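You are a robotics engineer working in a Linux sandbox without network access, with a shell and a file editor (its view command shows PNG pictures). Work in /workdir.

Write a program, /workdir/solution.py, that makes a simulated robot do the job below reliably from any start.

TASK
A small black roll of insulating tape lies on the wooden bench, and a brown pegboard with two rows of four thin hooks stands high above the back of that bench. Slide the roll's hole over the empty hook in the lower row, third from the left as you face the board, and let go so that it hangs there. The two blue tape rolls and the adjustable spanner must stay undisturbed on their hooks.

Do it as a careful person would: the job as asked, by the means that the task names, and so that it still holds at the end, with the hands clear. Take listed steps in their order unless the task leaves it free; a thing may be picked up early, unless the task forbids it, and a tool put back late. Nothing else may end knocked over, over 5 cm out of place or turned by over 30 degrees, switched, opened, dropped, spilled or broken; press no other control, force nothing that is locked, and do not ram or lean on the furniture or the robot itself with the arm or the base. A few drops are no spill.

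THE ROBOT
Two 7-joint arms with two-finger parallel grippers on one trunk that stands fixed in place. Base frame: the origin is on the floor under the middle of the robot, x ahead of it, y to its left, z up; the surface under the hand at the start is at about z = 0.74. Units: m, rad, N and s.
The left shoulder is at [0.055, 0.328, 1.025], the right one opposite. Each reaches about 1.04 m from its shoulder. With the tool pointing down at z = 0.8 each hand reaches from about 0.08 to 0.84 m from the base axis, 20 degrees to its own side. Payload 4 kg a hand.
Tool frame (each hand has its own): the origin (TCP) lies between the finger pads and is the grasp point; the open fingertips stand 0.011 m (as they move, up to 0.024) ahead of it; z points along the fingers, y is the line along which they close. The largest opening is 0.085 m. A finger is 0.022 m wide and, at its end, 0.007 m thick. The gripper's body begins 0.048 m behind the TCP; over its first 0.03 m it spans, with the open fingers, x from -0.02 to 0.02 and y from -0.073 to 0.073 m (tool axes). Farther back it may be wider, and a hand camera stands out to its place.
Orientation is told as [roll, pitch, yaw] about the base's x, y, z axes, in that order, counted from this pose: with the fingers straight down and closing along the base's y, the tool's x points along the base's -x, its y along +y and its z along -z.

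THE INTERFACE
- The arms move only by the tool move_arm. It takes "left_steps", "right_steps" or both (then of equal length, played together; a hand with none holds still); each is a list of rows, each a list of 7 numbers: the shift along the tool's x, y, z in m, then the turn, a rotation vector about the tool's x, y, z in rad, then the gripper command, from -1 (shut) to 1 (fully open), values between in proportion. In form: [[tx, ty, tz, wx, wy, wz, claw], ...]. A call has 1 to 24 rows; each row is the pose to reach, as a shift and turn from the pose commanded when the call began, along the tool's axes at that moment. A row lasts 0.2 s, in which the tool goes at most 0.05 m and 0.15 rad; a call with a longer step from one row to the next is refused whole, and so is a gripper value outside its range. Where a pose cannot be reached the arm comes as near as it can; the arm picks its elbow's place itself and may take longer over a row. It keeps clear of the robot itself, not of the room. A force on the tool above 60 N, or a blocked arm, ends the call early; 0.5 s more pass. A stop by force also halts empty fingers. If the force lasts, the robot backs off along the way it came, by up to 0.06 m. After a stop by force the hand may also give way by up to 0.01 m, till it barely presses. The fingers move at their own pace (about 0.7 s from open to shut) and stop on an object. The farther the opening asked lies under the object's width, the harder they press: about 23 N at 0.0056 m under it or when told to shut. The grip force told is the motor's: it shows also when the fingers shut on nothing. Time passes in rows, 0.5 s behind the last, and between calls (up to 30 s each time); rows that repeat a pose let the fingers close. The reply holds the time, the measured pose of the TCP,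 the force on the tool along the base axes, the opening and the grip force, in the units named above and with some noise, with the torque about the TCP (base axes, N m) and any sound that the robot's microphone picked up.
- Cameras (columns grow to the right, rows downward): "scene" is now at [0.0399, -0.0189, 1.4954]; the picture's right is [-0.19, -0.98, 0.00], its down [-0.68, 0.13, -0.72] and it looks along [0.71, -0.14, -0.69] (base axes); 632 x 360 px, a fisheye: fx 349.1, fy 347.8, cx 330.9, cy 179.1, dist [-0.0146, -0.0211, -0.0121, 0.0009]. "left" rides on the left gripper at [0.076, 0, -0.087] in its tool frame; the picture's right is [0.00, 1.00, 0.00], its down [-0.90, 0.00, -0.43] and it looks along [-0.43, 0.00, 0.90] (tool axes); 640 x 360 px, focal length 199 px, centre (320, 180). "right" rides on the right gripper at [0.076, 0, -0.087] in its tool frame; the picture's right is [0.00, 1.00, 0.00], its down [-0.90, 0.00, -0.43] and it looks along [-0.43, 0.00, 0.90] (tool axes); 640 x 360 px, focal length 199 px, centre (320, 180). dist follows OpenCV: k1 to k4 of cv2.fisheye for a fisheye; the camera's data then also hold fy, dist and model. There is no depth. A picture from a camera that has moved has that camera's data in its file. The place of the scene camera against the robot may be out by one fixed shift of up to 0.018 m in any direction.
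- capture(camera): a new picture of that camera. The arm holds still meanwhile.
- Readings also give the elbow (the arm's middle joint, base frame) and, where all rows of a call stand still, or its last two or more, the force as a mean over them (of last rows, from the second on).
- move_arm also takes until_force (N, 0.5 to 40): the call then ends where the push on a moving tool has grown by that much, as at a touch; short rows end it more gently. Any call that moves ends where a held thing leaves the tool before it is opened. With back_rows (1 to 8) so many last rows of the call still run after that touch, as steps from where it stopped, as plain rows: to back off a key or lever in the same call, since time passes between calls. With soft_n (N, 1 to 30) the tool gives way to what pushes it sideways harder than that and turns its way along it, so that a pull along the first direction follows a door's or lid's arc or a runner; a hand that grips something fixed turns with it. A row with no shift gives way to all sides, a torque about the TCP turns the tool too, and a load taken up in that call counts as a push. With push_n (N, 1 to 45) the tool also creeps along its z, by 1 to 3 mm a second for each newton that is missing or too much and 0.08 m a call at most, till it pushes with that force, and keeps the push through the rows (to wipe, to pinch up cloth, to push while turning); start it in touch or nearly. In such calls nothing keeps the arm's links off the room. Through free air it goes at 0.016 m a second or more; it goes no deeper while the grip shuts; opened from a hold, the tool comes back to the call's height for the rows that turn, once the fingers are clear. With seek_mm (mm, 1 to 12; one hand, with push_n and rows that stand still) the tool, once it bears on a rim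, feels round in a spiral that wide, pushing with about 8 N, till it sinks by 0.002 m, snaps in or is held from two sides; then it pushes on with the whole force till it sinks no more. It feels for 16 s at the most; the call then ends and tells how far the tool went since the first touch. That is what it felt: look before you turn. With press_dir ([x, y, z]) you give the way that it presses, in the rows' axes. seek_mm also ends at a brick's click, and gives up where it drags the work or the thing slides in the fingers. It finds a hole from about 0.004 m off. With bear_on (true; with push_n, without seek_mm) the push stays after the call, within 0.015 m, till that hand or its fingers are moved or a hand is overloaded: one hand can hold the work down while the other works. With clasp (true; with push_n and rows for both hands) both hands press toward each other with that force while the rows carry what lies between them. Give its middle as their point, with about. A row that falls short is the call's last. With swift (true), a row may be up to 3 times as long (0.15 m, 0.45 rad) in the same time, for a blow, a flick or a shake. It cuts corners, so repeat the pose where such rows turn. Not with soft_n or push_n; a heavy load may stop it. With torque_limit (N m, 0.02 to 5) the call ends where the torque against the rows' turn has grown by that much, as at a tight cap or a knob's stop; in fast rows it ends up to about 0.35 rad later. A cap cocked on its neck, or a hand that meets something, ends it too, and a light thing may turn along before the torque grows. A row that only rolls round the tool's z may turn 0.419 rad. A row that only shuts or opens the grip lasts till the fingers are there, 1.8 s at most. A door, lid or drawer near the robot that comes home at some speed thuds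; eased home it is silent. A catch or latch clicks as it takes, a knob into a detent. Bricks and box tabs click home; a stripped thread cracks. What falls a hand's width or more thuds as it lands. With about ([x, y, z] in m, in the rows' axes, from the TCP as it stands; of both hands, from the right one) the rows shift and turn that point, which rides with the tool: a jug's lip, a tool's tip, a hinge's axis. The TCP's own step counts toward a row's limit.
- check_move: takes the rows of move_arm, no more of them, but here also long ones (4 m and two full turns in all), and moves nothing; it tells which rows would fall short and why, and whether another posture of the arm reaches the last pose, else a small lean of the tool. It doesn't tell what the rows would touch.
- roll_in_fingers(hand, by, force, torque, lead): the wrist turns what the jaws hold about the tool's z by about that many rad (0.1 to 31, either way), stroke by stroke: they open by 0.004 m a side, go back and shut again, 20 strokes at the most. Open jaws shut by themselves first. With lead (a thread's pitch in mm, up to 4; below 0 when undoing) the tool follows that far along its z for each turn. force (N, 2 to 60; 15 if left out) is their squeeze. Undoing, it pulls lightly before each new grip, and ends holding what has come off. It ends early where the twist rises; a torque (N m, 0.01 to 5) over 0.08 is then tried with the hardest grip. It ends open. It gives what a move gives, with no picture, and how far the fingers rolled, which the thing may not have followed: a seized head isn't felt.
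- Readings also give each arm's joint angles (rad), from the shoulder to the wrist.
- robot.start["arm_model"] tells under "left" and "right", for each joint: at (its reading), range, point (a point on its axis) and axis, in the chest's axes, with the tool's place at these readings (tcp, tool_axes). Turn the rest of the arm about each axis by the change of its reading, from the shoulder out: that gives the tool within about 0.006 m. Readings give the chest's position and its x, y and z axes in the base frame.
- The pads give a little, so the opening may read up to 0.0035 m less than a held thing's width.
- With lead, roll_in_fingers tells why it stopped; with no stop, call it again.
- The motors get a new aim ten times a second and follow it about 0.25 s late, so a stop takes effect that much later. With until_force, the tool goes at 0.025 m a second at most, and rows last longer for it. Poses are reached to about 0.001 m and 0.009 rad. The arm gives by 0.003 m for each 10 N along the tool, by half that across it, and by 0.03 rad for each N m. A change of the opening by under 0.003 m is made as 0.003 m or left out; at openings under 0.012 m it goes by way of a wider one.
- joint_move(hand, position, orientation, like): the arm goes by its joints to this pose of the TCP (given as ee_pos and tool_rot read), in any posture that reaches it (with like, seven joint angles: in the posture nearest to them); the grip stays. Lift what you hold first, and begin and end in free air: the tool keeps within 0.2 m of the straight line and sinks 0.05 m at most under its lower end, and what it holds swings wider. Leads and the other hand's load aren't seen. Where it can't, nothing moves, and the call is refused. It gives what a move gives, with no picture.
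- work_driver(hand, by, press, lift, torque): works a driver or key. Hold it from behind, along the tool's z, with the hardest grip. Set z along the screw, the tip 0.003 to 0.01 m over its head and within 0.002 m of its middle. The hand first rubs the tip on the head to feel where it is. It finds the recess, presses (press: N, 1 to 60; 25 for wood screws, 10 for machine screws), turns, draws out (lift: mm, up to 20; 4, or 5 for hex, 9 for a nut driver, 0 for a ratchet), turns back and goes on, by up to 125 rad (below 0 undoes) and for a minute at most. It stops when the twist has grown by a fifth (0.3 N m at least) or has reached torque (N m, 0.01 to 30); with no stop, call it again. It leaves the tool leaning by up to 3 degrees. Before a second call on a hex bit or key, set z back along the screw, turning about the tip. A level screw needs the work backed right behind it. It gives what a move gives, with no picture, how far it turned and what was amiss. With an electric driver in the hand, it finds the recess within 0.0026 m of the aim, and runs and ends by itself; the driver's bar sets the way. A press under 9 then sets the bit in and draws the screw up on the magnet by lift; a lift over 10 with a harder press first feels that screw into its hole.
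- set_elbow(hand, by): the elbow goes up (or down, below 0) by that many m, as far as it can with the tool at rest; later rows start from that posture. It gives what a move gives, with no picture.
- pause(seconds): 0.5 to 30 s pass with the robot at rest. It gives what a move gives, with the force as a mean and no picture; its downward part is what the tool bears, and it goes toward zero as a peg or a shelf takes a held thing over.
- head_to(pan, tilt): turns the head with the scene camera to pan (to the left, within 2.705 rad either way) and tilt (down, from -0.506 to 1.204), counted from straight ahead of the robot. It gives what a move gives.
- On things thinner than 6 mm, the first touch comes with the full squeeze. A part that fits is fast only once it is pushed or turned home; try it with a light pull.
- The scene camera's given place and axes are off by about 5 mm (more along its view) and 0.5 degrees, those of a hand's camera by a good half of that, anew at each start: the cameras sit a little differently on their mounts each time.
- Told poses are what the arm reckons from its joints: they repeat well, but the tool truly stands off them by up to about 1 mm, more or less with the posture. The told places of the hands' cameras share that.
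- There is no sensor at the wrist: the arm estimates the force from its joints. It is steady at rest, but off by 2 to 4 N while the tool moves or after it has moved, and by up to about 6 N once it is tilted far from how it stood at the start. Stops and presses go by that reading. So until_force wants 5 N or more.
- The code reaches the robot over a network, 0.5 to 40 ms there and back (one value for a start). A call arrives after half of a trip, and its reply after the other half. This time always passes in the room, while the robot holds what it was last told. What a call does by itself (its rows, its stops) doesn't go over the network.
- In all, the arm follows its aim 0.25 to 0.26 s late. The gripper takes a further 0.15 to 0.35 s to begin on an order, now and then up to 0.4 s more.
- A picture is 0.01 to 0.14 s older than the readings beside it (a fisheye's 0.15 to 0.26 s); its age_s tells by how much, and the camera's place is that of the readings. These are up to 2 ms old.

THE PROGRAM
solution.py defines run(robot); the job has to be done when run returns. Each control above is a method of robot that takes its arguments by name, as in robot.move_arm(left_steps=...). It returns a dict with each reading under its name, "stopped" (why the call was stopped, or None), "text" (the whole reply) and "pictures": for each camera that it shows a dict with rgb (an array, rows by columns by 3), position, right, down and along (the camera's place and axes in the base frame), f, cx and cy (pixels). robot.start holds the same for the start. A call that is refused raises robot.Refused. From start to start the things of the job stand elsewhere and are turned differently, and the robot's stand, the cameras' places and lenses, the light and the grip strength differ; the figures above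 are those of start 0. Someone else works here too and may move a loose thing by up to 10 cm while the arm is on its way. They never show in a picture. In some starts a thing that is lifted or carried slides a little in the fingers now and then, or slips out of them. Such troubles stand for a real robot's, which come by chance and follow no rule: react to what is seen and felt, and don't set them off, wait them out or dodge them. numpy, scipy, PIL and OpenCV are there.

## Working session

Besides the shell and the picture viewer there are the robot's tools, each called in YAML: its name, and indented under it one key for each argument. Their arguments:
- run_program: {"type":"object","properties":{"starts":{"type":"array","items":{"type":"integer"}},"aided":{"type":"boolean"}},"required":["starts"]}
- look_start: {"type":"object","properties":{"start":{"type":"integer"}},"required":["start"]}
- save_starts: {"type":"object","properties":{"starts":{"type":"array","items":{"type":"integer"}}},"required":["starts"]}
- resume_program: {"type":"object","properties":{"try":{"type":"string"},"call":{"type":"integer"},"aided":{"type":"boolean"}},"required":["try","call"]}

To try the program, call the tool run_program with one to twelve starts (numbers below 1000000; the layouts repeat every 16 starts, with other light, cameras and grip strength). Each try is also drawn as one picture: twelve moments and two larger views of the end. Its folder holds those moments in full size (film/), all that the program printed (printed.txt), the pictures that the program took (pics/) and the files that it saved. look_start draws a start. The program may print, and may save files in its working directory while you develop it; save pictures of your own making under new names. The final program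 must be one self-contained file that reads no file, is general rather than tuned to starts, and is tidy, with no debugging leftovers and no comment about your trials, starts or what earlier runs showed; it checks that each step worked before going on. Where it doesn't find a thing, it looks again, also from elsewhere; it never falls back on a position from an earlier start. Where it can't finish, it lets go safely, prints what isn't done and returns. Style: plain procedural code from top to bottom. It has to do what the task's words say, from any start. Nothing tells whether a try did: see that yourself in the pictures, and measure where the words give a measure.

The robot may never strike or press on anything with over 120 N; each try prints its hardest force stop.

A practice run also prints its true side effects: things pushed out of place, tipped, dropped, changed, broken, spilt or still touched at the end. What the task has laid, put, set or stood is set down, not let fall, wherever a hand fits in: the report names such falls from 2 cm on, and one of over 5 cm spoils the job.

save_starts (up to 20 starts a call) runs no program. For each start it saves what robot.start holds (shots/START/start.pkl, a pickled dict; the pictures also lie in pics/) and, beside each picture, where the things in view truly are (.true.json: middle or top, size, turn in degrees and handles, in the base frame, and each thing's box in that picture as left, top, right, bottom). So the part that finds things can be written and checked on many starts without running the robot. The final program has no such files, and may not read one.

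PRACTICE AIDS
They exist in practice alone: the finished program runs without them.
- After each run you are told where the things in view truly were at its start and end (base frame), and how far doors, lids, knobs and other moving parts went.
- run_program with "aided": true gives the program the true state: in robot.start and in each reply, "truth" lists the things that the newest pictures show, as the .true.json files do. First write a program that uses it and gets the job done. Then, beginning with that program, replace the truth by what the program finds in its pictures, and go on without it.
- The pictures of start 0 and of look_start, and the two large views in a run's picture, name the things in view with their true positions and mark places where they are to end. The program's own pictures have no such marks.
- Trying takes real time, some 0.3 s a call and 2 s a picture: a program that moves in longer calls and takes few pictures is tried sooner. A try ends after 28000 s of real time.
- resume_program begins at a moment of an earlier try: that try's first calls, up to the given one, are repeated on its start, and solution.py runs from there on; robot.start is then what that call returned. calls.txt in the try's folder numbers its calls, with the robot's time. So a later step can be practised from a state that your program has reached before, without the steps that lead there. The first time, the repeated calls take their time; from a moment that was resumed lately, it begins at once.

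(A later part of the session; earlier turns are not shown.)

View /workdir/dev/m_scene0.png

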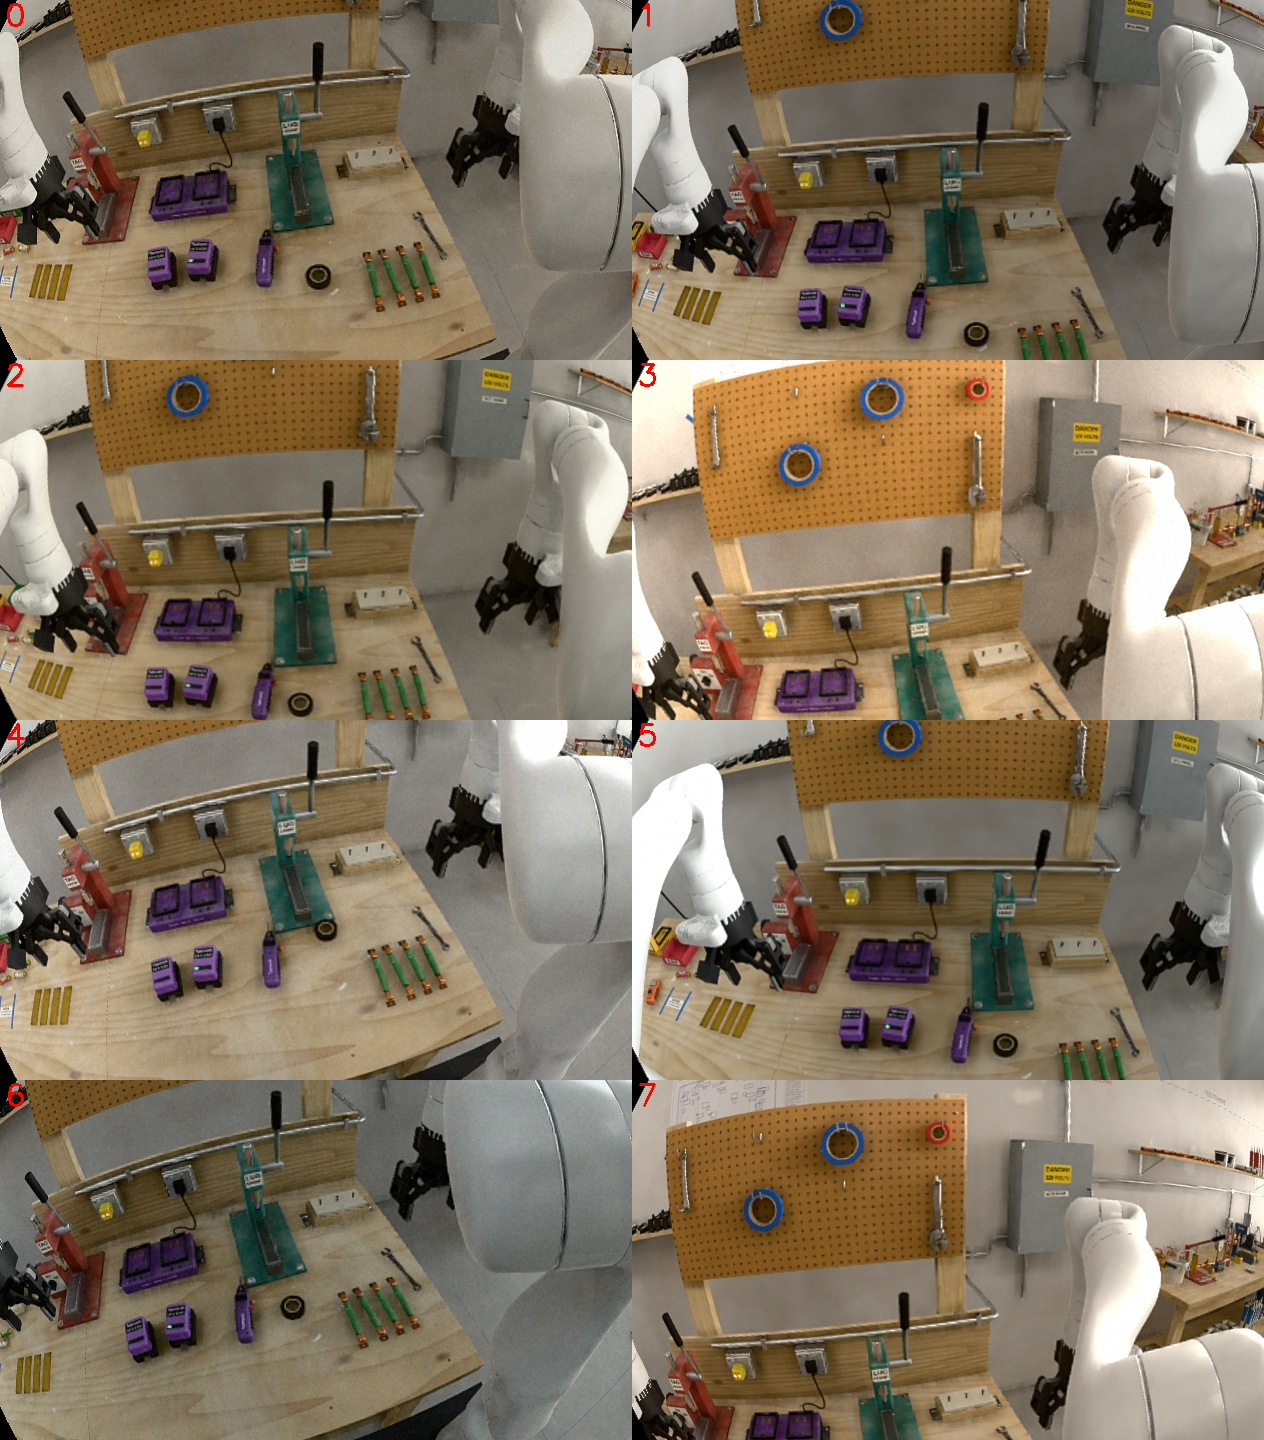

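View /workdir/dev/m_scene1.png

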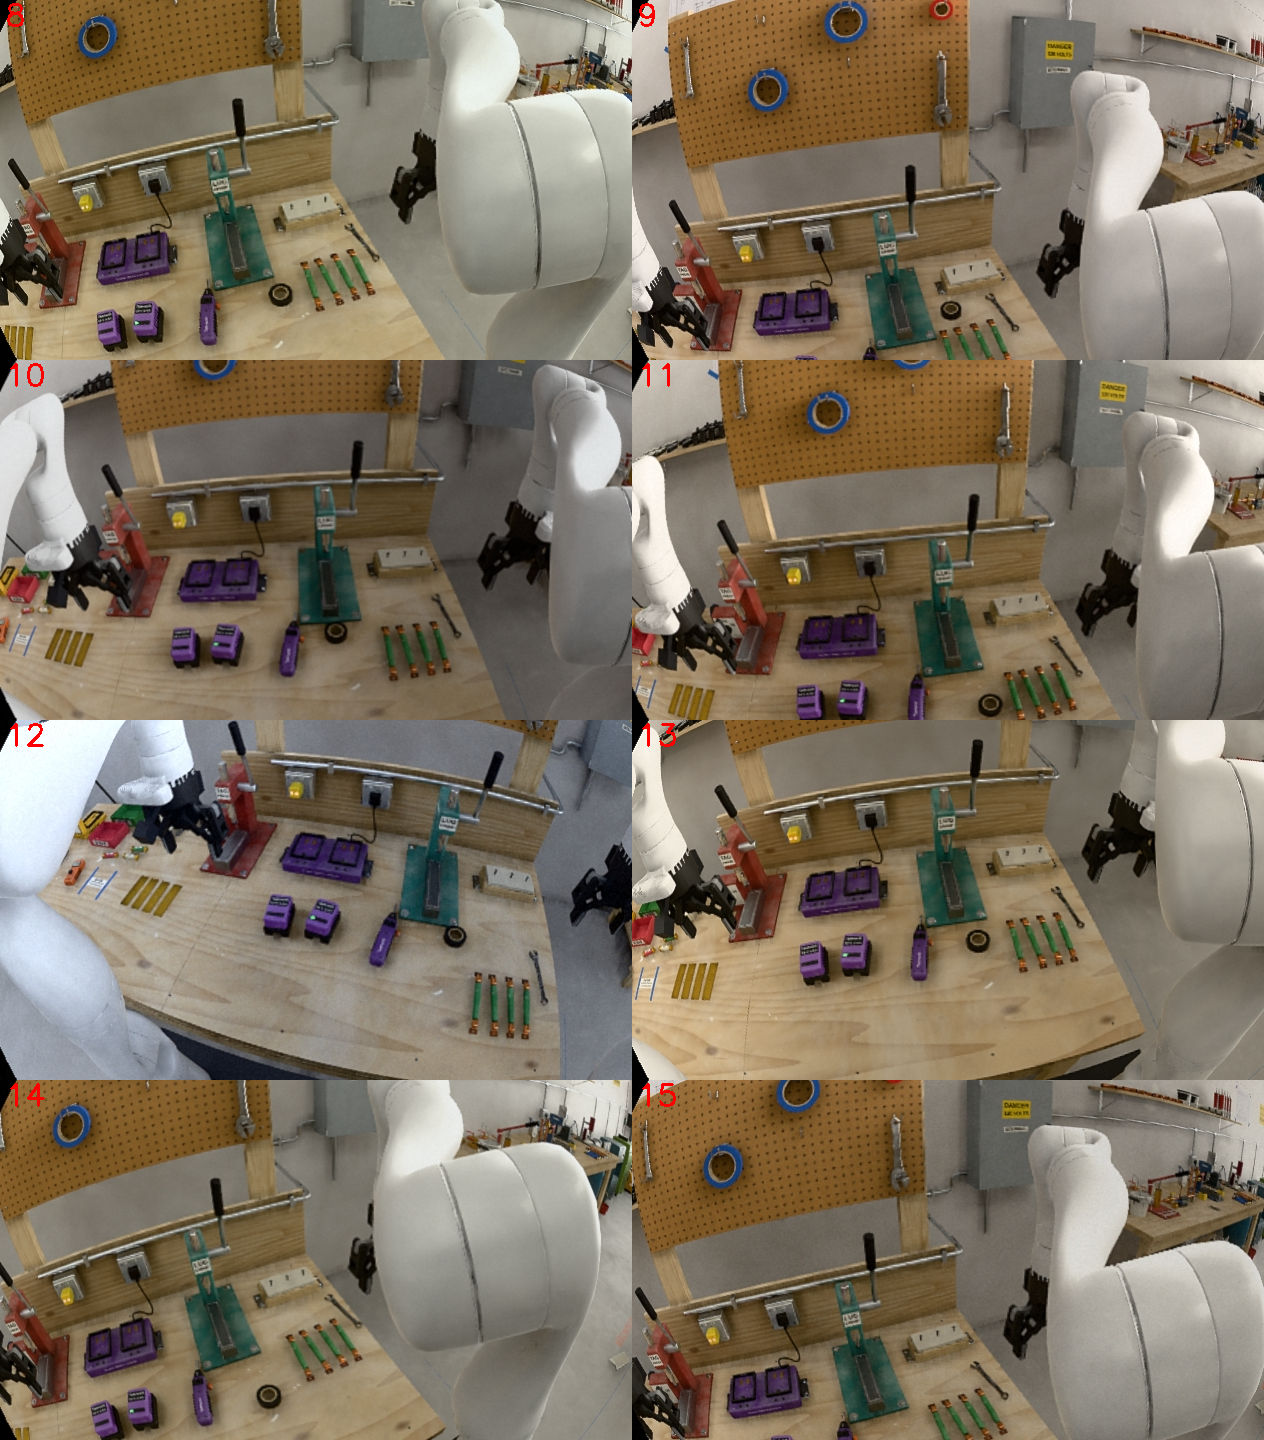

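```bash
cd /workdir; cat > dev/kin.py <<'EOF'
import numpy as np, pickle
from scipy.spatial.transform import Rotation as Rot
from scipy.optimize import least_squares
R0=np.diag([-1.,1,-1])
def fk(m,q,chest=np.array([0,0,1.0248])):
    R=np.eye(3); t=np.zeros(3); pts=[]
    for a,p,d in zip(m['axis'],m['point'],np.array(q)-m['at']):
        a=np.array(a)/np.linalg.norm(a); p=np.array(p)
        pts.append(R@p+t+chest)
        Rj=Rot.from_rotvec(a*d).as_matrix()
        t=t+R@(p-Rj@p); R=R@Rj
    return R@m['tcp']+t+chest, R@np.array(m['tool_axes']).T, np.array(pts)
def ik(m,p,R,q0,w=0.003):
    lo,hi=np.array(m['range']).T
    def f(q):
        a,b,_=fk(m,q)
        return np.r_[a-p,0.3*Rot.from_matrix(b@R.T).as_rotvec(),w*(q-q0)]
    r=least_squares(f,np.clip(q0,lo+1e-3,hi-1e-3),bounds=(lo,hi))
    return r.x,np.linalg.norm(r.fun[:6])
def frame(z,xh):
    z=np.array(z,float); z/=np.linalg.norm(z); y=np.cross(z,xh); y/=np.linalg.norm(y)
    return np.column_stack([np.cross(y,z),y,z])
if __name__=='__main__':
    np.set_printoptions(precision=4,suppress=True)
    d=pickle.load(open('shots/0/start.pkl','rb'))
    for h in ['left','right']:
        m=d['arm_model'][h]
        P=np.array(m['point'])
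        print(h,[np.linalg.norm(P[i+1]-P[i]).round(4) for i in range(6)],np.linalg.norm(m['tcp']-P[5]))
        print(fk(m,np.zeros(7)))
        from scipy.optimize import minimize
        for y in (-0.064,-0.014,0.036):
            T=np.array([0.975,y,1.42])+0.2*(np.array([0.975,y,1.42])-fk(m,m['at'])[2][1])
            r=minimize(lambda q:np.linalg.norm(fk(m,q)[0]-T),m['at'],bounds=m['range'])
            p,R,pts=fk(m,r.x)
            print(y,r.x,p,np.linalg.norm(p-pts[1]),R[:,2],np.linalg.norm(np.array([0.975,y,1.42])-pts[1]))
EOF
python3 dev/kin.py
cat > solution.py <<'EOF'
import numpy as np, pickle
from scipy.spatial.transform import Rotation as Rot
R0=np.diag([-1.,1,-1])
def frame(z,xh):
    z=np.array(z,float); z/=np.linalg.norm(z); y=np.cross(z,xh); y/=np.linalg.norm(y)
    return np.column_stack([np.cross(y,z),y,z])
def pose(r,h):
    return np.array(r[h+'_ee_pos']), Rot.from_euler('xyz',r[h+'_tool_rot']).as_matrix()@R0
def go(robot,r,h,p,R,grip=1,step=0.04,**kw):
    while True:
        p0,Q=pose(r,h)
        d=Q.T@(p-p0); w=Rot.from_matrix(Q.T@R).as_rotvec()
        n=max(1,int(np.ceil(max(np.linalg.norm(d)/step,np.linalg.norm(w)/0.14))))
        rows=[[*(d*i/n),*(w*i/n),grip] for i in range(1,min(n,24)+1)]
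        r=robot.move_arm(**{h+'_steps':rows},**kw)
        if n<=24 or r['stopped']: break
    print('go',p.round(4),pose(r,h)[0],Rot.from_matrix(pose(r,h)[1]@R.T).as_rotvec().round(3),r[h+'_joint angles'],r[h+'_elbow'],r[h+'_wrist_force'],r['stopped'])
    return r
def run(robot):
    hook=[np.array(t['top']) for t in robot.start['truth'] if 'hook' in t['name']][0]
    r=robot.head_to(pan=0,tilt=0.15)
    print(r['text'],list(r['pictures']))
    r=robot.capture(camera='scene')
    print(r['text'],list(r['pictures']))
    h='right'
    p,R=pose(r,h)
    r=go(robot,r,h,p,frame([0,0,-1],[0,-1,0]))
    print(r['text'],list(r['pictures']))
    r=go(robot,r,h,p+[0.1,0.05,0],frame([0.4,0,-1],[1,0,0]))
    r=go(robot,r,h,np.array([0.7,-0.15,1.3]),frame([1,0.2,0.2],[0,0,1]))
    robot.capture(camera=h)
    S=np.array([0.055,-0.328,1.025])
    u=(hook-S)/np.linalg.norm(hook-S)
    R=frame(u,[0,0,1])
    for off in ([-0.15,0,-0.05],[-0.08,0,-0.05],[-0.08,-0.1,-0.08],[-0.08,-0.1,-0.02],[-0.07,0,-0.0]):
        r=go(robot,r,h,hook+off,R)
        robot.capture(camera=h)
    robot.capture(camera='scene')
    p,Q=pose(r,h)
    rows=[[*(Q.T@(hook+u*s-p)),0,0,0,1] for s in np.arange(-0.03,0.021,0.005)]
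    print(np.linalg.norm(hook-S))
    print(robot.check_move(right_steps=rows)['text'])
    R2=frame(u,[0,-1,0])
    r=go(robot,r,h,hook+[-0.09,-0.03,-0.03],R2)
    robot.capture(camera=h)
    r=go(robot,r,h,hook+[-0.06,-0.05,-0.02],R2)
    robot.capture(camera=h)
    robot.capture(camera='scene')
EOF
```

```text
left [np.float64(0.1285), np.float64(0.2105), np.float64(0.2105), np.float64(0.2086), np.float64(0.106), np.float64(0.1674)] 0.30950003231017603
(array([0.0601, 0.3285, 2.0695]), array([[-1.    , -0.0002,  0.0001],
       [ 0.0002, -1.    , -0.    ],
       [ 0.0001, -0.    ,  1.    ]]), array([[0.06  , 0.33  , 0.8964],
       [0.06  , 0.3354, 1.0248],
       [0.06  , 0.3417, 1.2352],
       [0.06  , 0.3353, 1.4455],
       [0.06  , 0.329 , 1.654 ],
       [0.0601, 0.3288, 1.76  ],
       [0.0601, 0.3285, 1.9274]]))
-0.064 [-2.7698 -1.177  -3.0543  0.0349 -2.115   0.0395 -2.7435] [ 0.9524 -0.0537  1.4099] 1.044784111295762 [ 0.8543 -0.3677  0.3674] 1.0716294938521058
-0.014 [-2.8169 -1.1705 -3.0543  0.0349 -2.1149  0.0394 -2.7425] [ 0.967  -0.0104  1.4162] 1.044784137022464 [ 0.8683 -0.3263  0.3735] 1.0542743713111118
0.036 [-2.8657 -1.1645 -3.0543  0.0349 -2.1148  0.0395 -2.7462] [0.9803 0.0348 1.4219] 1.0447841202479946 [ 0.8811 -0.283   0.379 ] 1.0390373074675658
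right [np.float64(0.1285), np.float64(0.2105), np.float64(0.2105), np.float64(0.2085), np.float64(0.1059), np.float64(0.1674)] 0.3095002100160838
(array([ 0.0601, -0.3287,  2.0694]), array([[-1.    ,  0.    ,  0.    ],
       [-0.    , -1.    ,  0.0001],
       [ 0.    ,  0.0001,  1.    ]]), array([[ 0.06  , -0.33  ,  0.8964],
       [ 0.06  , -0.3354,  1.0248],
       [ 0.06  , -0.3417,  1.2352],
       [ 0.06  , -0.3353,  1.4456],
       [ 0.0601, -0.3289,  1.654 ],
       [ 0.0601, -0.3287,  1.7599],
       [ 0.0601, -0.3286,  1.9273]]))
-0.064 [-2.8938 -1.1615 -3.0543  0.0349 -2.1132  0.0395 -2.5679] [ 0.987  -0.0611  1.4248] 1.0447104484897838 [0.8875 0.2579 0.3818] 1.0314489864019973
-0.014 [-2.8442 -1.167  -3.0543  0.0349 -2.111   0.0395 -2.5816] [ 0.9746 -0.0147  1.4195] 1.0447104114300902 [0.8757 0.3023 0.3766] 1.045458075548955
0.036 [-2.7961 -1.1732 -3.0543  0.0349 -2.1108  0.0395 -2.6246] [0.9607 0.0297 1.4135] 1.0447104506021454 [0.8623 0.3448 0.3709] 1.061639197862569
```

run_program:
  starts: [3]
  aided: true

```text
start 3: the program crashed; ended at 1 s after 2 calls; force stops 0; side effects: none; picture: runs/003_start3/film.png
truly, at the start (base frame, m): insulating tape middle [0.471, -0.119, 0.749], turned -27.0 degrees; bottom third pegboard hook top [0.964, -0.064, 1.426], turned -90.0 degrees; masking tape middle [0.974, -0.064, 1.542], turned 80.0 degrees; masking tape middle [0.974, 0.164, 1.389], turned 79.0 degrees; adjustable spanner middle [0.984, -0.32, 1.328], turned -175.0 degrees; battery pack middle [0.54, 0.28, 0.773], turned -84.0 degrees; ground jumper middle [0.526, -0.344, 0.748], turned -89.0 degrees; ground jumper middle [0.526, -0.297, 0.748], turned -88.0 degrees; ground jumper middle [0.526, -0.391, 0.748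], turned -92.0 degrees; ground jumper middle [0.526, -0.25, 0.748], turned -93.0 degrees; battery pack middle [0.55, 0.165, 0.773], turned -97.0 degrees; tag press lever middle [0.796, 0.451, 1.076], turned to -0.0 degrees (shut 0.0, open 70.0)
truly, at the end (base frame, m): insulating tape middle [0.471, -0.119, 0.749], turned -27.0 degrees; bottom third pegboard hook top [0.964, -0.064, 1.426], turned -90.0 degrees; masking tape middle [0.974, -0.064, 1.542], turned 80.0 degrees; masking tape middle [0.974, 0.164, 1.389], turned 79.0 degrees; adjustable spanner middle [0.984, -0.32, 1.328], turned -175.0 degrees; battery pack middle [0.54, 0.28, 0.773], turned -84.0 degrees; ground jumper middle [0.526, -0.344, 0.748], turned -89.0 degrees; ground jumper middle [0.526, -0.297, 0.748], turned -88.0 degrees; ground jumper middle [0.526, -0.391, 0.748], turned -92.0 degrees; ground jumper middle [0.526, -0.25, 0.748], turned -93.0 degrees; battery pack middle [0.55, 0.165, 0.773], turned -97.0 degrees; tag press lever middle [0.796, 0.451, 1.076], turned to -0.0 degrees (shut 0.0, open 70.0)
truly, parts that move: tag press lever turns from 0 (shut) to 70 (open) degrees: -0 at the start, -0 to -0 on the way, -0 at the end
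time_s: 1.2
left_ee_pos: [0.3735, 0.3354, 1.1293]
left_tool_rot: [0.0, 0.0, 0.0]
left_wrist_force: [-0.2, 0.0, 0.0]
left_wrist_torque: [-0.01, -0.03, -0.01]
left_opening: 0.0851
left_grasp_force: 0.0
left_joint angles: [-1.861, -0.255, -1.456, 1.567, -0.255, 1.604, -2.742]
left_elbow: [0.0821, 0.219, 1.43]
right_ee_pos: [0.3742, -0.3355, 1.1296]
right_tool_rot: [0.0, -0.002, 0.002]
right_wrist_force: [0.1, -0.1, -0.1]
right_wrist_torque: [0.0, -0.02, 0.01]
right_opening: 0.0851
right_grasp_force: 0.0
right_joint angles: [-1.915, -0.384, -1.332, 1.567, -0.375, 1.66, -2.576]
right_elbow: [0.105, -0.173, 1.4129]
chest position: [-0.0002, -0.0002, 1.0248]
chest axes: [[1.0, 0.0, 0.0], [0.0, 1.0, 0.0], [0.0, 0.0, 1.0]]
head pan, tilt: [0.0, 0.15] []
taken ['scene']
Traceback (most recent call last):
  File "solution.py", line 26, in run
    p,R=pose(r,h)
        ~~~~^^^^^
  File "solution.py", line 8, in pose
    return np.array(r[h+'_ee_pos']), Rot.from_euler('xyz',r[h+'_tool_rot']).as_matrix()@R0
                    ~^^^^^^^^^^^^^
KeyError: 'right_ee_pos'
```

```bash
cd /workdir; python3 - <<'EOF'
s=open('solution.py').read()
s=s.replace("""    r=robot.capture(camera='scene')
    print(r['text'],list(r['pictures']))
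""","""    c=robot.capture(camera='scene')
    print(list(c))
""").replace("    print(r['text'],list(r['pictures']))\n","    print(list(r['pictures']))\n")
open('solution.py','w').write(s)
EOF
```

```text
(no output)
```

run_program:
  starts: [3]
  aided: true

```text
start 3: the program ran to its end; ended at 19 s after 23 calls; force stops 0; side effects: none; picture: runs/004_start3/film.png
truly, at the start (base frame, m): insulating tape middle [0.471, -0.119, 0.749], turned -27.0 degrees; bottom third pegboard hook top [0.964, -0.064, 1.426], turned -90.0 degrees; masking tape middle [0.974, -0.064, 1.542], turned 80.0 degrees; masking tape middle [0.974, 0.164, 1.389], turned 79.0 degrees; adjustable spanner middle [0.984, -0.32, 1.328], turned -175.0 degrees; battery pack middle [0.54, 0.28, 0.773], turned -84.0 degrees; ground jumper middle [0.526, -0.344, 0.748], turned -89.0 degrees; ground jumper middle [0.526, -0.297, 0.748], turned -88.0 degrees; ground jumper middle [0.526, -0.391, 0.748], turned -92.0 degrees; ground jumper middle [0.526, -0.25, 0.748], turned -93.0 degrees; battery pack middle [0.55, 0.165, 0.773], turned -97.0 degrees; tag press lever middle [0.796, 0.451, 1.076], turned to -0.0 degrees (shut 0.0, open 70.0)
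truly, at the end (base frame, m): insulating tape middle [0.471, -0.119, 0.749], turned -27.0 degrees; bottom third pegboard hook top [0.964, -0.064, 1.426], turned -90.0 degrees; masking tape middle [0.974, -0.064, 1.542], turned 80.0 degrees; masking tape middle [0.974, 0.164, 1.389], turned 79.0 degrees; adjustable spanner middle [0.984, -0.32, 1.328], turned -175.0 degrees; insulating tape middle [0.979, -0.318, 1.561], turned 80.0 degrees; lug crimper lever middle [0.796, -0.179, 1.076], turned to -0.0 degrees (shut 0.0, open 70.0); battery pack middle [0.54, 0.28, 0.773], turned -84.0 degrees; lug crimper ram middle [0.8, -0.11, 0.97], slid to -0.0 (shut 0.0, open 0.057); battery pack middle [0.55, 0.165, 0.773], turned -97.0 degrees; tag press lever middle [0.796, 0.451, 1.076], turned to -0.0 degrees (shut 0.0, open 70.0)
truly, parts that move: tag press lever turns from 0 (shut) to 70 (open) degrees: -0 at the start, -0 to -0 on the way, -0 at the end; lug crimper lever turns from 0 (shut) to 70 (open) degrees: -0 at the start, -0 to -0 on the way, -0 at the end; lug crimper ram slides from 0 (shut) to 57 (open) mm: -0 at the start, -0 to -0 on the way, -0 at the end
[]
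['stopped', 'text', 'taken', 'truth', 'pictures']
go [ 0.3742 -0.3355  1.1296] [ 0.374  -0.3359  1.1296] [ 0.003  0.004 -0.004] [-1.955, -0.094, -1.759, 1.564, -0.096, 1.564, -1.381] [0.0651, -0.282, 1.4429] [-0.9, -0.1, -1.1] None
[]
go [ 0.4742 -0.2855  1.1296] [ 0.4738 -0.285   1.1297] [-0.009 -0.002 -0.   ] [-1.698, -0.002, -1.801, 1.662, 0.051, 1.1, -0.115] [0.0479, -0.321, 1.4461] [0.7, -1.0, 0.9] None
go [ 0.7  -0.15  1.3 ] [ 0.6985 -0.1481  1.302 ] [ 0.001  0.004 -0.014] [-2.782, -0.265, -3.054, 1.944, 3.011, 0.831, -3.06] [0.1571, -0.274, 1.4308] [1.2, 0.5, 3.5] None
go [ 0.814 -0.064  1.376] [ 0.7143 -0.1369  1.3126] [-0.08   0.164 -0.081] [-2.786, -0.302, -3.046, 1.885, 3.067, 0.838, -3.07] [0.172, -0.2689, 1.4259] [-0.1, 1.7, 1.6] None
go [ 0.884 -0.064  1.376] [ 0.7811 -0.106   1.3383] [-0.07   0.1   -0.072] [-2.784, -0.454, -3.053, 1.621, 3.056, 0.791, -3.06] [0.227, -0.2481, 1.4029] [1.3, 1.4, 0.6] None
go [ 0.884 -0.164  1.346] [ 0.7887 -0.1092  1.3398] [-0.07   0.089 -0.078] [-2.787, -0.471, -3.046, 1.599, 3.06, 0.794, -3.063] [0.234, -0.247, 1.399] [0.2, 0.4, 1.2] None
go [ 0.884 -0.164  1.406] [ 0.7969 -0.113   1.3447] [-0.069  0.083 -0.081] [-2.798, -0.483, -3.042, 1.569, 3.074, 0.782, -3.077] [0.238, -0.247, 1.397] [0.4, 0.7, 2.3] None
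go [ 0.894 -0.064  1.426] [ 0.8444 -0.086   1.3867] [-0.052  0.041 -0.066] [-2.787, -0.585, -3.033, 1.293, 3.06, 0.653, -3.079] [0.272, -0.232, 1.3751] [-0.3, 1.9, 2.0] None
1.0279970817079198
every row is in reach
go [ 0.874 -0.094  1.396] [ 0.8442 -0.0862  1.3869] [-1.365 -0.315 -0.591] [-2.787, -0.585, -3.035, 1.293, 3.06, 0.653, -3.079] [0.272, -0.232, 1.3751] [-0.2, 1.9, 1.7] None
go [ 0.904 -0.114  1.406] [ 0.8443 -0.0862  1.3868] [-1.365 -0.315 -0.591] [-2.787, -0.585, -3.035, 1.293, 3.06, 0.653, -3.079] [0.272, -0.232, 1.3751] [-0.2, 1.8, 1.8] None
```

```bash
cd /workdir; ls runs/004_start3 runs/004_start3/pics runs/004_start3/film; cat runs/004_start3/calls.txt | cut -c1-200
```

```text
runs/004_start3:
calls.txt
film
film.png
pics
printed.txt
solution.py

runs/004_start3/film:
00_0s.png
01_1s.png
02_1s.png
03_7s.png
04_7s.png
05_13s.png
06_13s.png
07_18s.png
08_18s.png
09_19s.png
10_19s.png
11_19s.png

runs/004_start3/pics:
000_left.json
000_left.png
000_right.json
000_right.png
000_scene.json
000_scene.png
002_scene.json
002_scene.png
008_right.json
008_right.png
010_right.json
010_right.png
012_right.json
012_right.png
014_right.json
014_right.png
016_right.json
016_right.png
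018_right.json
018_right.png
019_scene.json
019_scene.png
022_right.json
022_right.png
024_right.json
024_right.png
025_scene.json
025_scene.png
1 1.2 s head_to
2 1.3 s capture
3 4.2 s move_arm
4 7.2 s move_arm
5 12.9 s move_arm
6 12.9 s capture
7 13.7 s move_arm
8 13.7 s capture
9 14.9 s move_arm
10 14.9 s capture
11 15.8 s move_arm
12 15.8 s capture
13 16.5 s move_arm
14 16.6 s capture
15 17.7 s move_arm
16 17.8 s capture
17 17.8 s capture
18 17.8 s check_move
19 18.6 s move_arm
20 18.6 s capture
21 19.4 s move_arm
22 19.4 s capture
23 19.4 s capture
```

View /workdir/runs/004_start3/film.png

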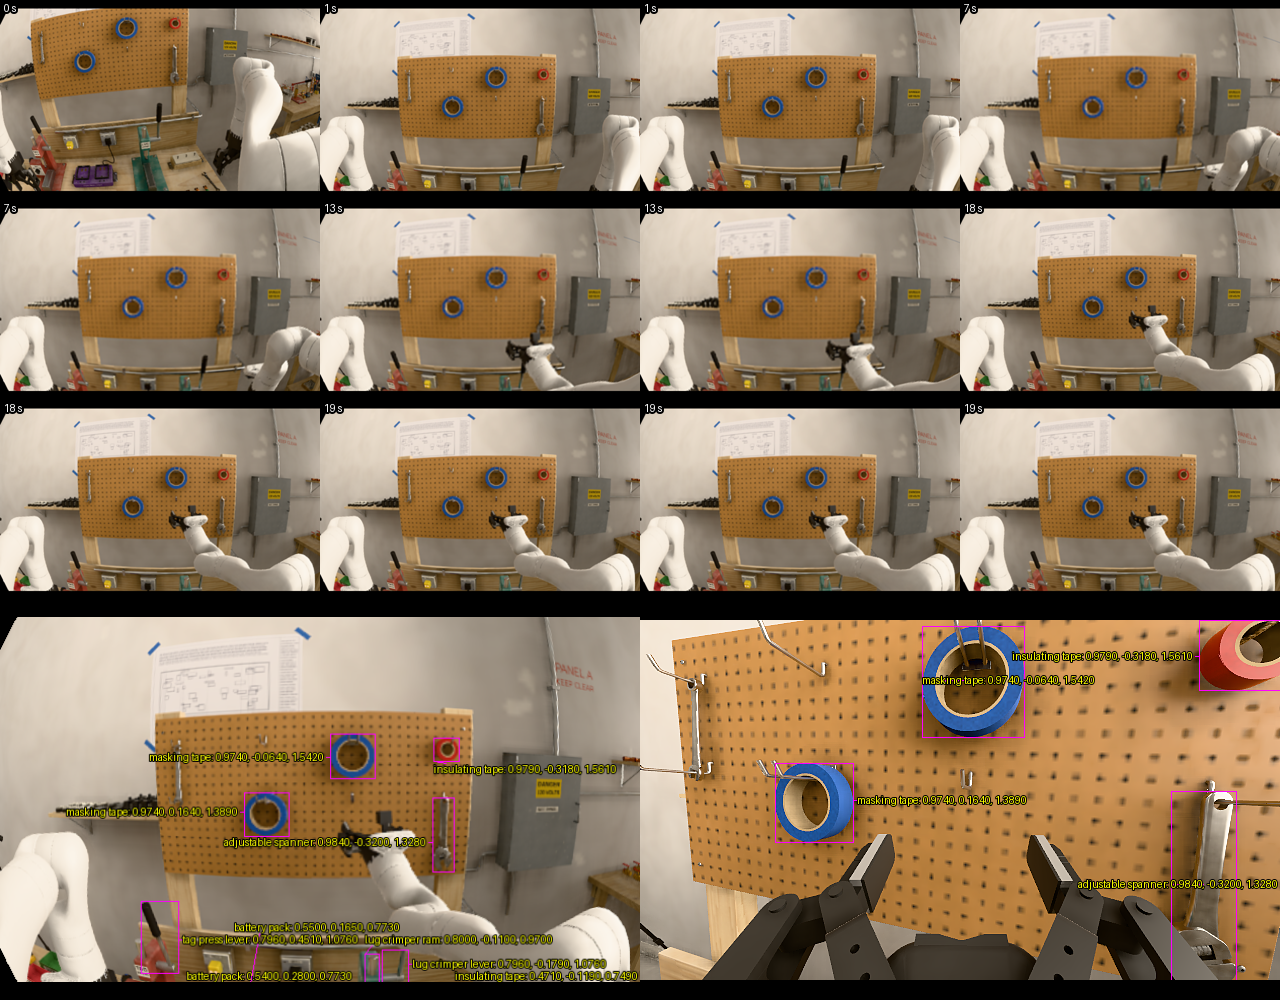

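```bash
cd /workdir; python3 -c "
import cv2,numpy as np,json
ims=[]
for n in ['008','010','012','018']:
    im=cv2.imread(f'runs/004_start3/pics/{n}_right.png'); print(open(f'runs/004_start3/pics/{n}_right.json').read())
    ims.append(im)
cv2.imwrite('dev/a.png',np.vstack([np.hstack(ims[:2]),np.hstack(ims[2:])]))
im=cv2.imread('runs/004_start3/pics/002_scene.png')
cv2.imwrite('dev/b.png',cv2.resize(im[80:280,140:490],None,fx=3.5,fy=3.5,interpolation=cv2.INTER_CUBIC))
"
```

```text
{"position": [0.6017, -0.1663, 1.3613], "right": [0.1833, -0.9831, -0.0013], "down": [-0.2474, -0.045, -0.9678], "along": [0.9514, 0.1778, -0.2514], "f": 198.9, "cx": 320.0, "cy": 180.0, "age_s": 0.103}
{"position": [0.6156, -0.1557, 1.3687], "right": [0.2059, -0.9778, 0.0395], "down": [-0.2088, -0.0833, -0.9744], "along": [0.956, 0.1924, -0.2213], "f": 198.9, "cx": 320.0, "cy": 180.0, "age_s": 0.084}
{"position": [0.6793, -0.1258, 1.3874], "right": [0.213, -0.976, 0.0447], "down": [-0.144, -0.0765, -0.9866], "along": [0.9663, 0.2037, -0.1569], "f": 198.9, "cx": 320.0, "cy": 180.0, "age_s": 0.1}
{"position": [0.74, -0.1077, 1.4295], "right": [0.218, -0.975, 0.0417], "down": [-0.0843, -0.0613, -0.9945], "along": [0.9723, 0.2133, -0.0955], "f": 198.9, "cx": 320.0, "cy": 180.0, "age_s": 0.111}
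```

View /workdir/dev/a.png

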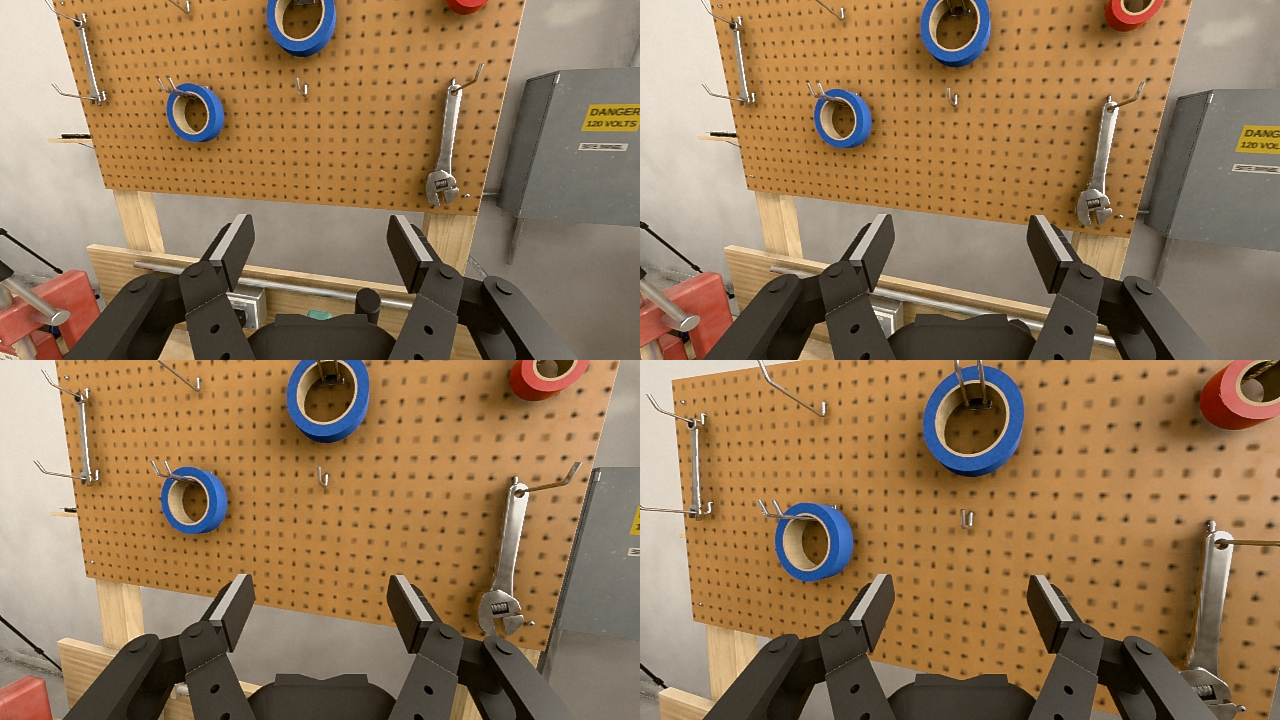

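View /workdir/dev/b.png

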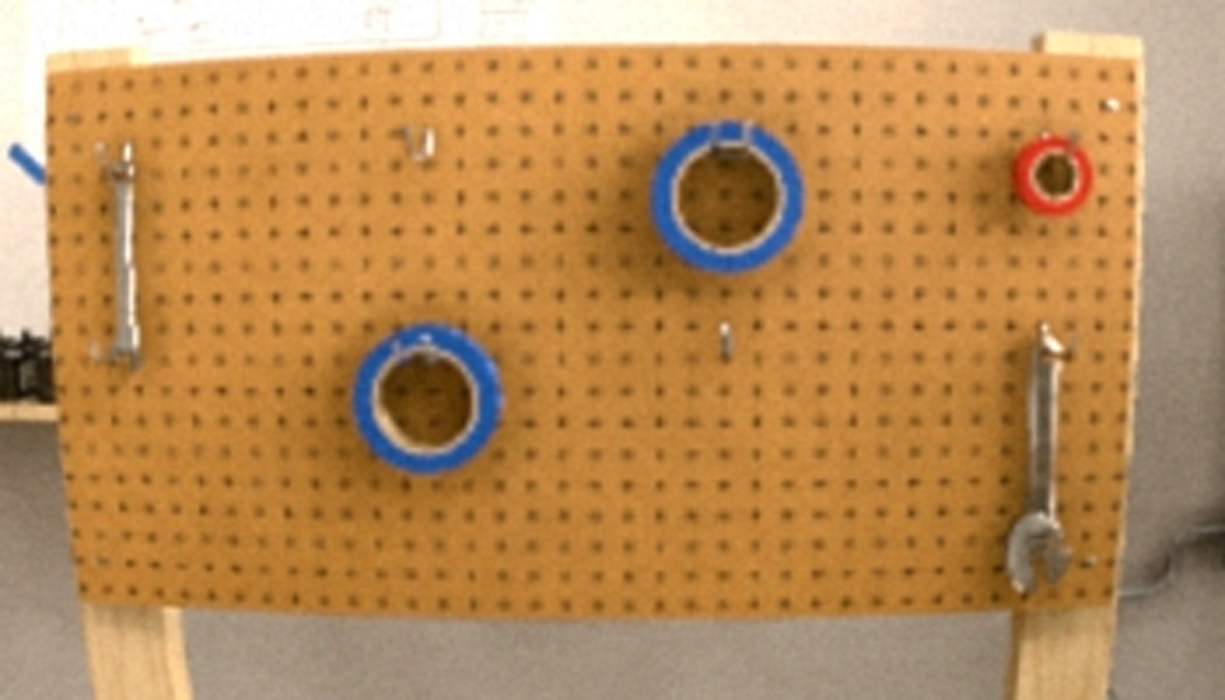

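```bash
cd /workdir; cat > dev/post.py <<'EOF'
import sys; sys.path.insert(0,'dev')
from kin import *
np.set_printoptions(precision=2,suppress=True,linewidth=150)
d=pickle.load(open('shots/0/start.pkl','rb'))
rng=np.random.default_rng(0)
for h,s in (('right',-1),('left',1)):
    m=d['arm_model'][h]
    S=np.array([0.06,0.33*s,1.025])
    hook=np.array([0.94,0.014*s,1.42])
    u=(hook-S)/np.linalg.norm(hook-S)
    for name,p,R in (('grasp',[0.5,0.08*s,0.76],frame([0.4,-0.2*s,-1],[1,-0.5*s,0])),('pre',hook-0.1*u,frame(u,[0,0,1]))):
        sols=[]
        for k in range(40):
            q,e=ik(m,np.array(p),R,rng.uniform(-2.5,2.5,7),1e-4)
            if e>1e-3: continue
            lo,hi=np.array(m['range']).T
            def f(q):
                a,b,pts=fk(m,q)
                return np.r_[a-p,0.3*Rot.from_matrix(b@R.T).as_rotvec(),0.02*(pts[3][2]-1.6)]
            q=least_squares(f,q,bounds=(lo,hi)).x
            if not any(np.abs(q-x).max()<0.3 for x in sols):
                sols.append(q); print(h,name,q,fk(m,q)[2][3])
EOF
python3 dev/post.py
```

```text
right grasp [ 0.55  0.72  0.02  2.09  2.99  0.09 -3.05] [ 0.3  -0.19  1.34]
right grasp [ 0.55  0.72  0.03  2.09 -0.09 -0.09  0.02] [ 0.3  -0.19  1.34]
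right grasp [ 0.57  0.72  0.06  2.09 -3.05  0.09  2.98] [ 0.3  -0.18  1.34]
right grasp [-2.73 -0.73  3.05  2.09  2.61  0.11 -2.6 ] [ 0.31 -0.2   1.34]
right grasp [-2.61 -0.72 -3.05  2.09  0.52 -0.1  -0.54] [ 0.29 -0.17  1.34]
right grasp [ 3.05 -0.93  2.3   2.11 -1.26 -0.63  1.46] [ 0.4  -0.34  1.28]
right grasp [ 3.05 -0.93  2.3   2.11  1.88  0.63 -1.68] [ 0.4  -0.34  1.28]
right grasp [-2.73 -0.73  3.05  2.1  -0.52 -0.11  0.53] [ 0.31 -0.2   1.34]
right grasp [-2.61 -0.72 -3.05  2.09 -2.63  0.1   2.61] [ 0.29 -0.17  1.34]
right pre [ 0.37  0.66  0.04  1.22  0.   -0.71 -0.03] [ 0.3  -0.24  1.36]
right pre [ 3.05 -0.77  2.35  1.24  0.05 -0.71  0.51] [ 0.35 -0.34  1.33]
right pre [-2.79 -0.66 -3.05  1.22  0.06 -0.71 -0.12] [ 0.3  -0.23  1.36]
right pre [-2.89 -0.66  3.05  1.22  0.06 -0.71 -0.01] [ 0.31 -0.25  1.36]
right pre [-3.05 -1.63  0.5   1.23  0.01 -0.71  2.59] [ 0.48 -0.29  1.  ]
left grasp [ 0.55  0.72  0.03  2.09 -0.08 -0.09  0.01] [0.3  0.19 1.34]
left grasp [-2.73 -0.73  3.05  2.09  2.61  0.11 -2.6 ] [0.31 0.2  1.34]
left grasp [ 0.57  0.72  0.06  2.09 -3.05  0.09  2.98] [0.3  0.18 1.34]
left grasp [-2.61 -0.72 -3.05  2.09 -2.63  0.1   2.61] [0.29 0.17 1.34]
left grasp [ 3.05 -0.93  2.3   2.11 -1.26 -0.63  1.46] [0.39 0.34 1.28]
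left grasp [ 3.05 -0.93  2.3   2.11  1.88  0.63 -1.68] [0.39 0.34 1.28]
left grasp [ 0.55  0.72  0.02  2.09  2.99  0.09 -3.05] [0.3  0.19 1.34]
left grasp [-2.74 -0.73  3.05  2.1  -0.52 -0.11  0.53] [0.31 0.2  1.34]
left pre [ 0.37  0.66  0.04  1.22  0.   -0.71 -0.03] [0.3  0.24 1.36]
left pre [-2.8  -0.66 -3.05  1.22  0.06 -0.71 -0.12] [0.3  0.23 1.36]
left pre [ 3.05 -0.77  2.35  1.24  0.05 -0.71  0.51] [0.35 0.34 1.33]
left pre [-3.05 -1.63  0.5   1.23  0.01 -0.71  2.59] [0.48 0.29 1.  ]
```

```bash
cd /workdir; python3 - <<'EOF'
s=open('solution.py').read()
s=s[:s.index('def run')]
s+='''
def jm(robot,h,p,R,like):
    r=robot.joint_move(hand=h,position=list(map(float,p)),orientation=list(map(float,Rot.from_matrix(R@R0).as_euler('xyz'))),like=like)
    print('jm',np.round(p,4),pose(r,h)[0],Rot.from_matrix(pose(r,h)[1]@R.T).as_rotvec().round(3),r[h+'_joint angles'],r[h+'_elbow'],r[h+'_wrist_force'],r['stopped'],r['time_s'])
    return r
def run(robot):
    hook=[np.array(t['top']) for t in robot.start['truth'] if 'hook' in t['name']][0]
    roll=[np.array(t['centre']) for t in robot.start['truth'] if 'insul' in t['name']][0]
    r=robot.head_to(pan=0,tilt=0.3)
    h='right'
    r=jm(robot,h,[0.5,-0.25,1.1],frame([0.1,0,-1],[1,0.2,0]),[0.2,0.2,0,1.7,0,1.0,0])
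    robot.capture(camera=h)
    r=go(robot,r,h,roll+[0,0,0.12],frame([0.35,0.1,-1],[1,0.3,0]))
    robot.capture(camera=h)
    r=go(robot,r,h,roll+[0,0,0.05],frame([0.35,0.1,-1],[1,0.3,0]))
    robot.capture(camera=h)
    r=go(robot,r,h,np.array([0.55,-0.15,1.0]),frame([0.35,0.1,-1],[1,0.3,0]))
    S=np.array([0.055,-0.328,1.025])
    u=(hook-S)/np.linalg.norm(hook-S)
    R=frame(u,[0,0,1])
    r=jm(robot,h,[0.72,-0.15,1.33],R,[0.3,0.4,0,1.7,0,-1.0,0])
    robot.capture(camera=h)
    for off in ([-0.12,-0.1,-0.05],[-0.07,-0.1,-0.04],[-0.04,-0.12,-0.04],[-0.07,-0.05,-0.06],[-0.07,0.05,-0.06],[-0.07,0,-0.1],[-0.08,0,0.0]):
        r=go(robot,r,h,hook+off,R)
        robot.capture(camera=h)
    robot.capture(camera='scene')
'''
open('solution.py','w').write(s)
EOF
```

```text
(no output)
```

run_program:
  starts: [0]
  aided: true

```text
start 0: the program crashed; ended at 15 s after 9 calls; force stops 0; side effects: none; picture: runs/005_start0/film.png
truly, at the start (base frame, m): insulating tape middle [0.468, -0.071, 0.749], turned 165.0 degrees; bottom third pegboard hook top [0.964, -0.014, 1.426], turned -90.0 degrees; masking tape middle [0.974, -0.014, 1.542], turned 80.0 degrees; masking tape middle [0.974, 0.214, 1.389], turned 79.0 degrees; adjustable spanner middle [0.984, -0.27, 1.328], turned -175.0 degrees; ground jumper middle [0.434, -0.341, 0.748], turned -92.0 degrees; ground jumper middle [0.434, -0.294, 0.748], turned -89.0 degrees; battery pack middle [0.54, 0.33, 0.773], turned -84.0 degrees; ground jumper middle [0.434, -0.247, 0.748], turned -88.0 degrees; ground jumper middle [0.434, -0.2, 0.748], turned -93.0 degrees; battery pack middle [0.55, 0.215, 0.773], turned -97.0 degrees; spanner middle [0.534, -0.39, 0.744], turned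 8.0 degrees
truly, at the end (base frame, m): insulating tape middle [0.417, -0.134, 0.749], turned 170.0 degrees; bottom third pegboard hook top [0.964, -0.014, 1.426], turned -90.0 degrees; masking tape middle [0.974, -0.014, 1.542], turned 80.0 degrees; masking tape middle [0.974, 0.214, 1.389], turned 79.0 degrees; adjustable spanner middle [0.984, -0.27, 1.328], turned -175.0 degrees; lug crimper lever middle [0.796, -0.129, 1.076], turned to -0.0 degrees (shut 0.0, open 70.0); lug crimper ram middle [0.8, -0.06, 0.97], slid to -0.0 (shut 0.0, open 0.057); ground jumper middle [0.434, -0.2, 0.748], turned -93.0 degrees; cordless screwdriver direction switch middle [0.574, 0.042, 0.787], turned to -0.0 degrees (shut 0.0, open 50.0); cordless screwdriver trigger middle [0.564, 0.021, 0.759], slid to -0.0 (shut 0.0, open 0.004); ground jumper middle [0.434, -0.247, 0.748], turned -88.0 degrees; ground jumper middle [0.434, -0.294, 0.748], turned -89.0 degrees; cordless screwdriver middle [0.561, 0.048, 0.759], turned -8.0 degrees; ground jumper middle [0.434, -0.341, 0.748], turned -92.0 degrees; spanner middle [0.534, -0.39, 0.744], turned 8.0 degrees; depth test block left screw middle [0.83, -0.255, 0.796], slid to 0.0 (shut 0.0, open 0.018)
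truly, parts that move: lug crimper lever turns from 0 (shut) to 70 (open) degrees: -0 at the start, -0 to -0 on the way, -0 at the end; lug crimper ram slides from 0 (shut) to 57 (open) mm: -0 at the start, -0 to -0 on the way, -0 at the end; cordless screwdriver trigger slides from 0 (shut) to 4 (open) mm: -0 at the start, -0 to -0 on the way, -0 at the end; cordless screwdriver direction switch turns from 0 (shut) to 50 (open) degrees: -0 at the start, -0 to -0 on the way, -0 at the end; depth test block left screw slides from 0 (shut) to 18 (open) mm: 0 at the start, 0 to 0 on the way, 0 at the end
jm [ 0.5  -0.25  1.1 ] [ 0.5004 -0.2499  1.1002] [ 0.005  0.003 -0.005] [0.206, 0.25, 0.026, 1.398, 0.007, 1.398, 0.01] [0.1633, -0.3142, 1.4319] [-1.1, -0.1, -0.4] None 9.5
go [ 0.468 -0.071  0.869] [ 0.467  -0.0723  0.8676] [-0.009 -0.     0.   ] [0.691, 0.454, 0.063, 2.007, 0.279, 0.37, -0.588] [0.2059, -0.2171, 1.403] [0.2, -0.2, 0.6] None
go [ 0.468 -0.071  0.799] [ 0.4683 -0.0709  0.7995] [ 0.004 -0.003  0.001] [0.733, 0.606, 0.131, 2.07, 0.302, 0.145, -0.637] [0.2419, -0.1728, 1.37] [-1.1, -0.2, -0.3] None
go [ 0.55 -0.15  1.  ] [ 0.5506 -0.149   0.999 ] [ 0.004 -0.003  0.001] [0.248, 0.328, -0.159, 1.688, 0.124, 0.782, -0.169] [0.192, -0.302, 1.4232] [-0.1, -0.1, -0.9] None
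Traceback (most recent call last):
  File "solution.py", line 39, in run
    r=jm(robot,h,[0.72,-0.15,1.33],R,[0.3,0.4,0,1.7,0,-1.0,0])
  File "solution.py", line 21, in jm
    r=robot.joint_move(hand=h,position=list(map(float,p)),orientation=list(map(float,Rot.from_matrix(R@R0).as_euler('xyz'))),like=like)
Refused: it found no way there; nothing moved
```

```bash
cd /workdir; cat runs/005_start0/calls.txt; ls runs/005_start0/pics; python3 -c "
import cv2,numpy as np,json,glob
ims=[cv2.imread(f) for f in sorted(glob.glob('runs/005_start0/pics/*right.png'))]
cv2.imwrite('dev/a.png',np.vstack([np.hstack(ims[:2]),np.hstack(ims[2:])]))
"
```

```text
1 1.4 s head_to
2 9.5 s joint_move
3 9.5 s capture
4 11.6 s move_arm
5 11.6 s capture
6 12.6 s move_arm
7 12.6 s capture
8 15.0 s move_arm
000_left.json
000_left.png
000_right.json
000_right.png
000_scene.json
000_scene.png
004_right.json
004_right.png
006_right.json
006_right.png
008_right.json
008_right.png
```

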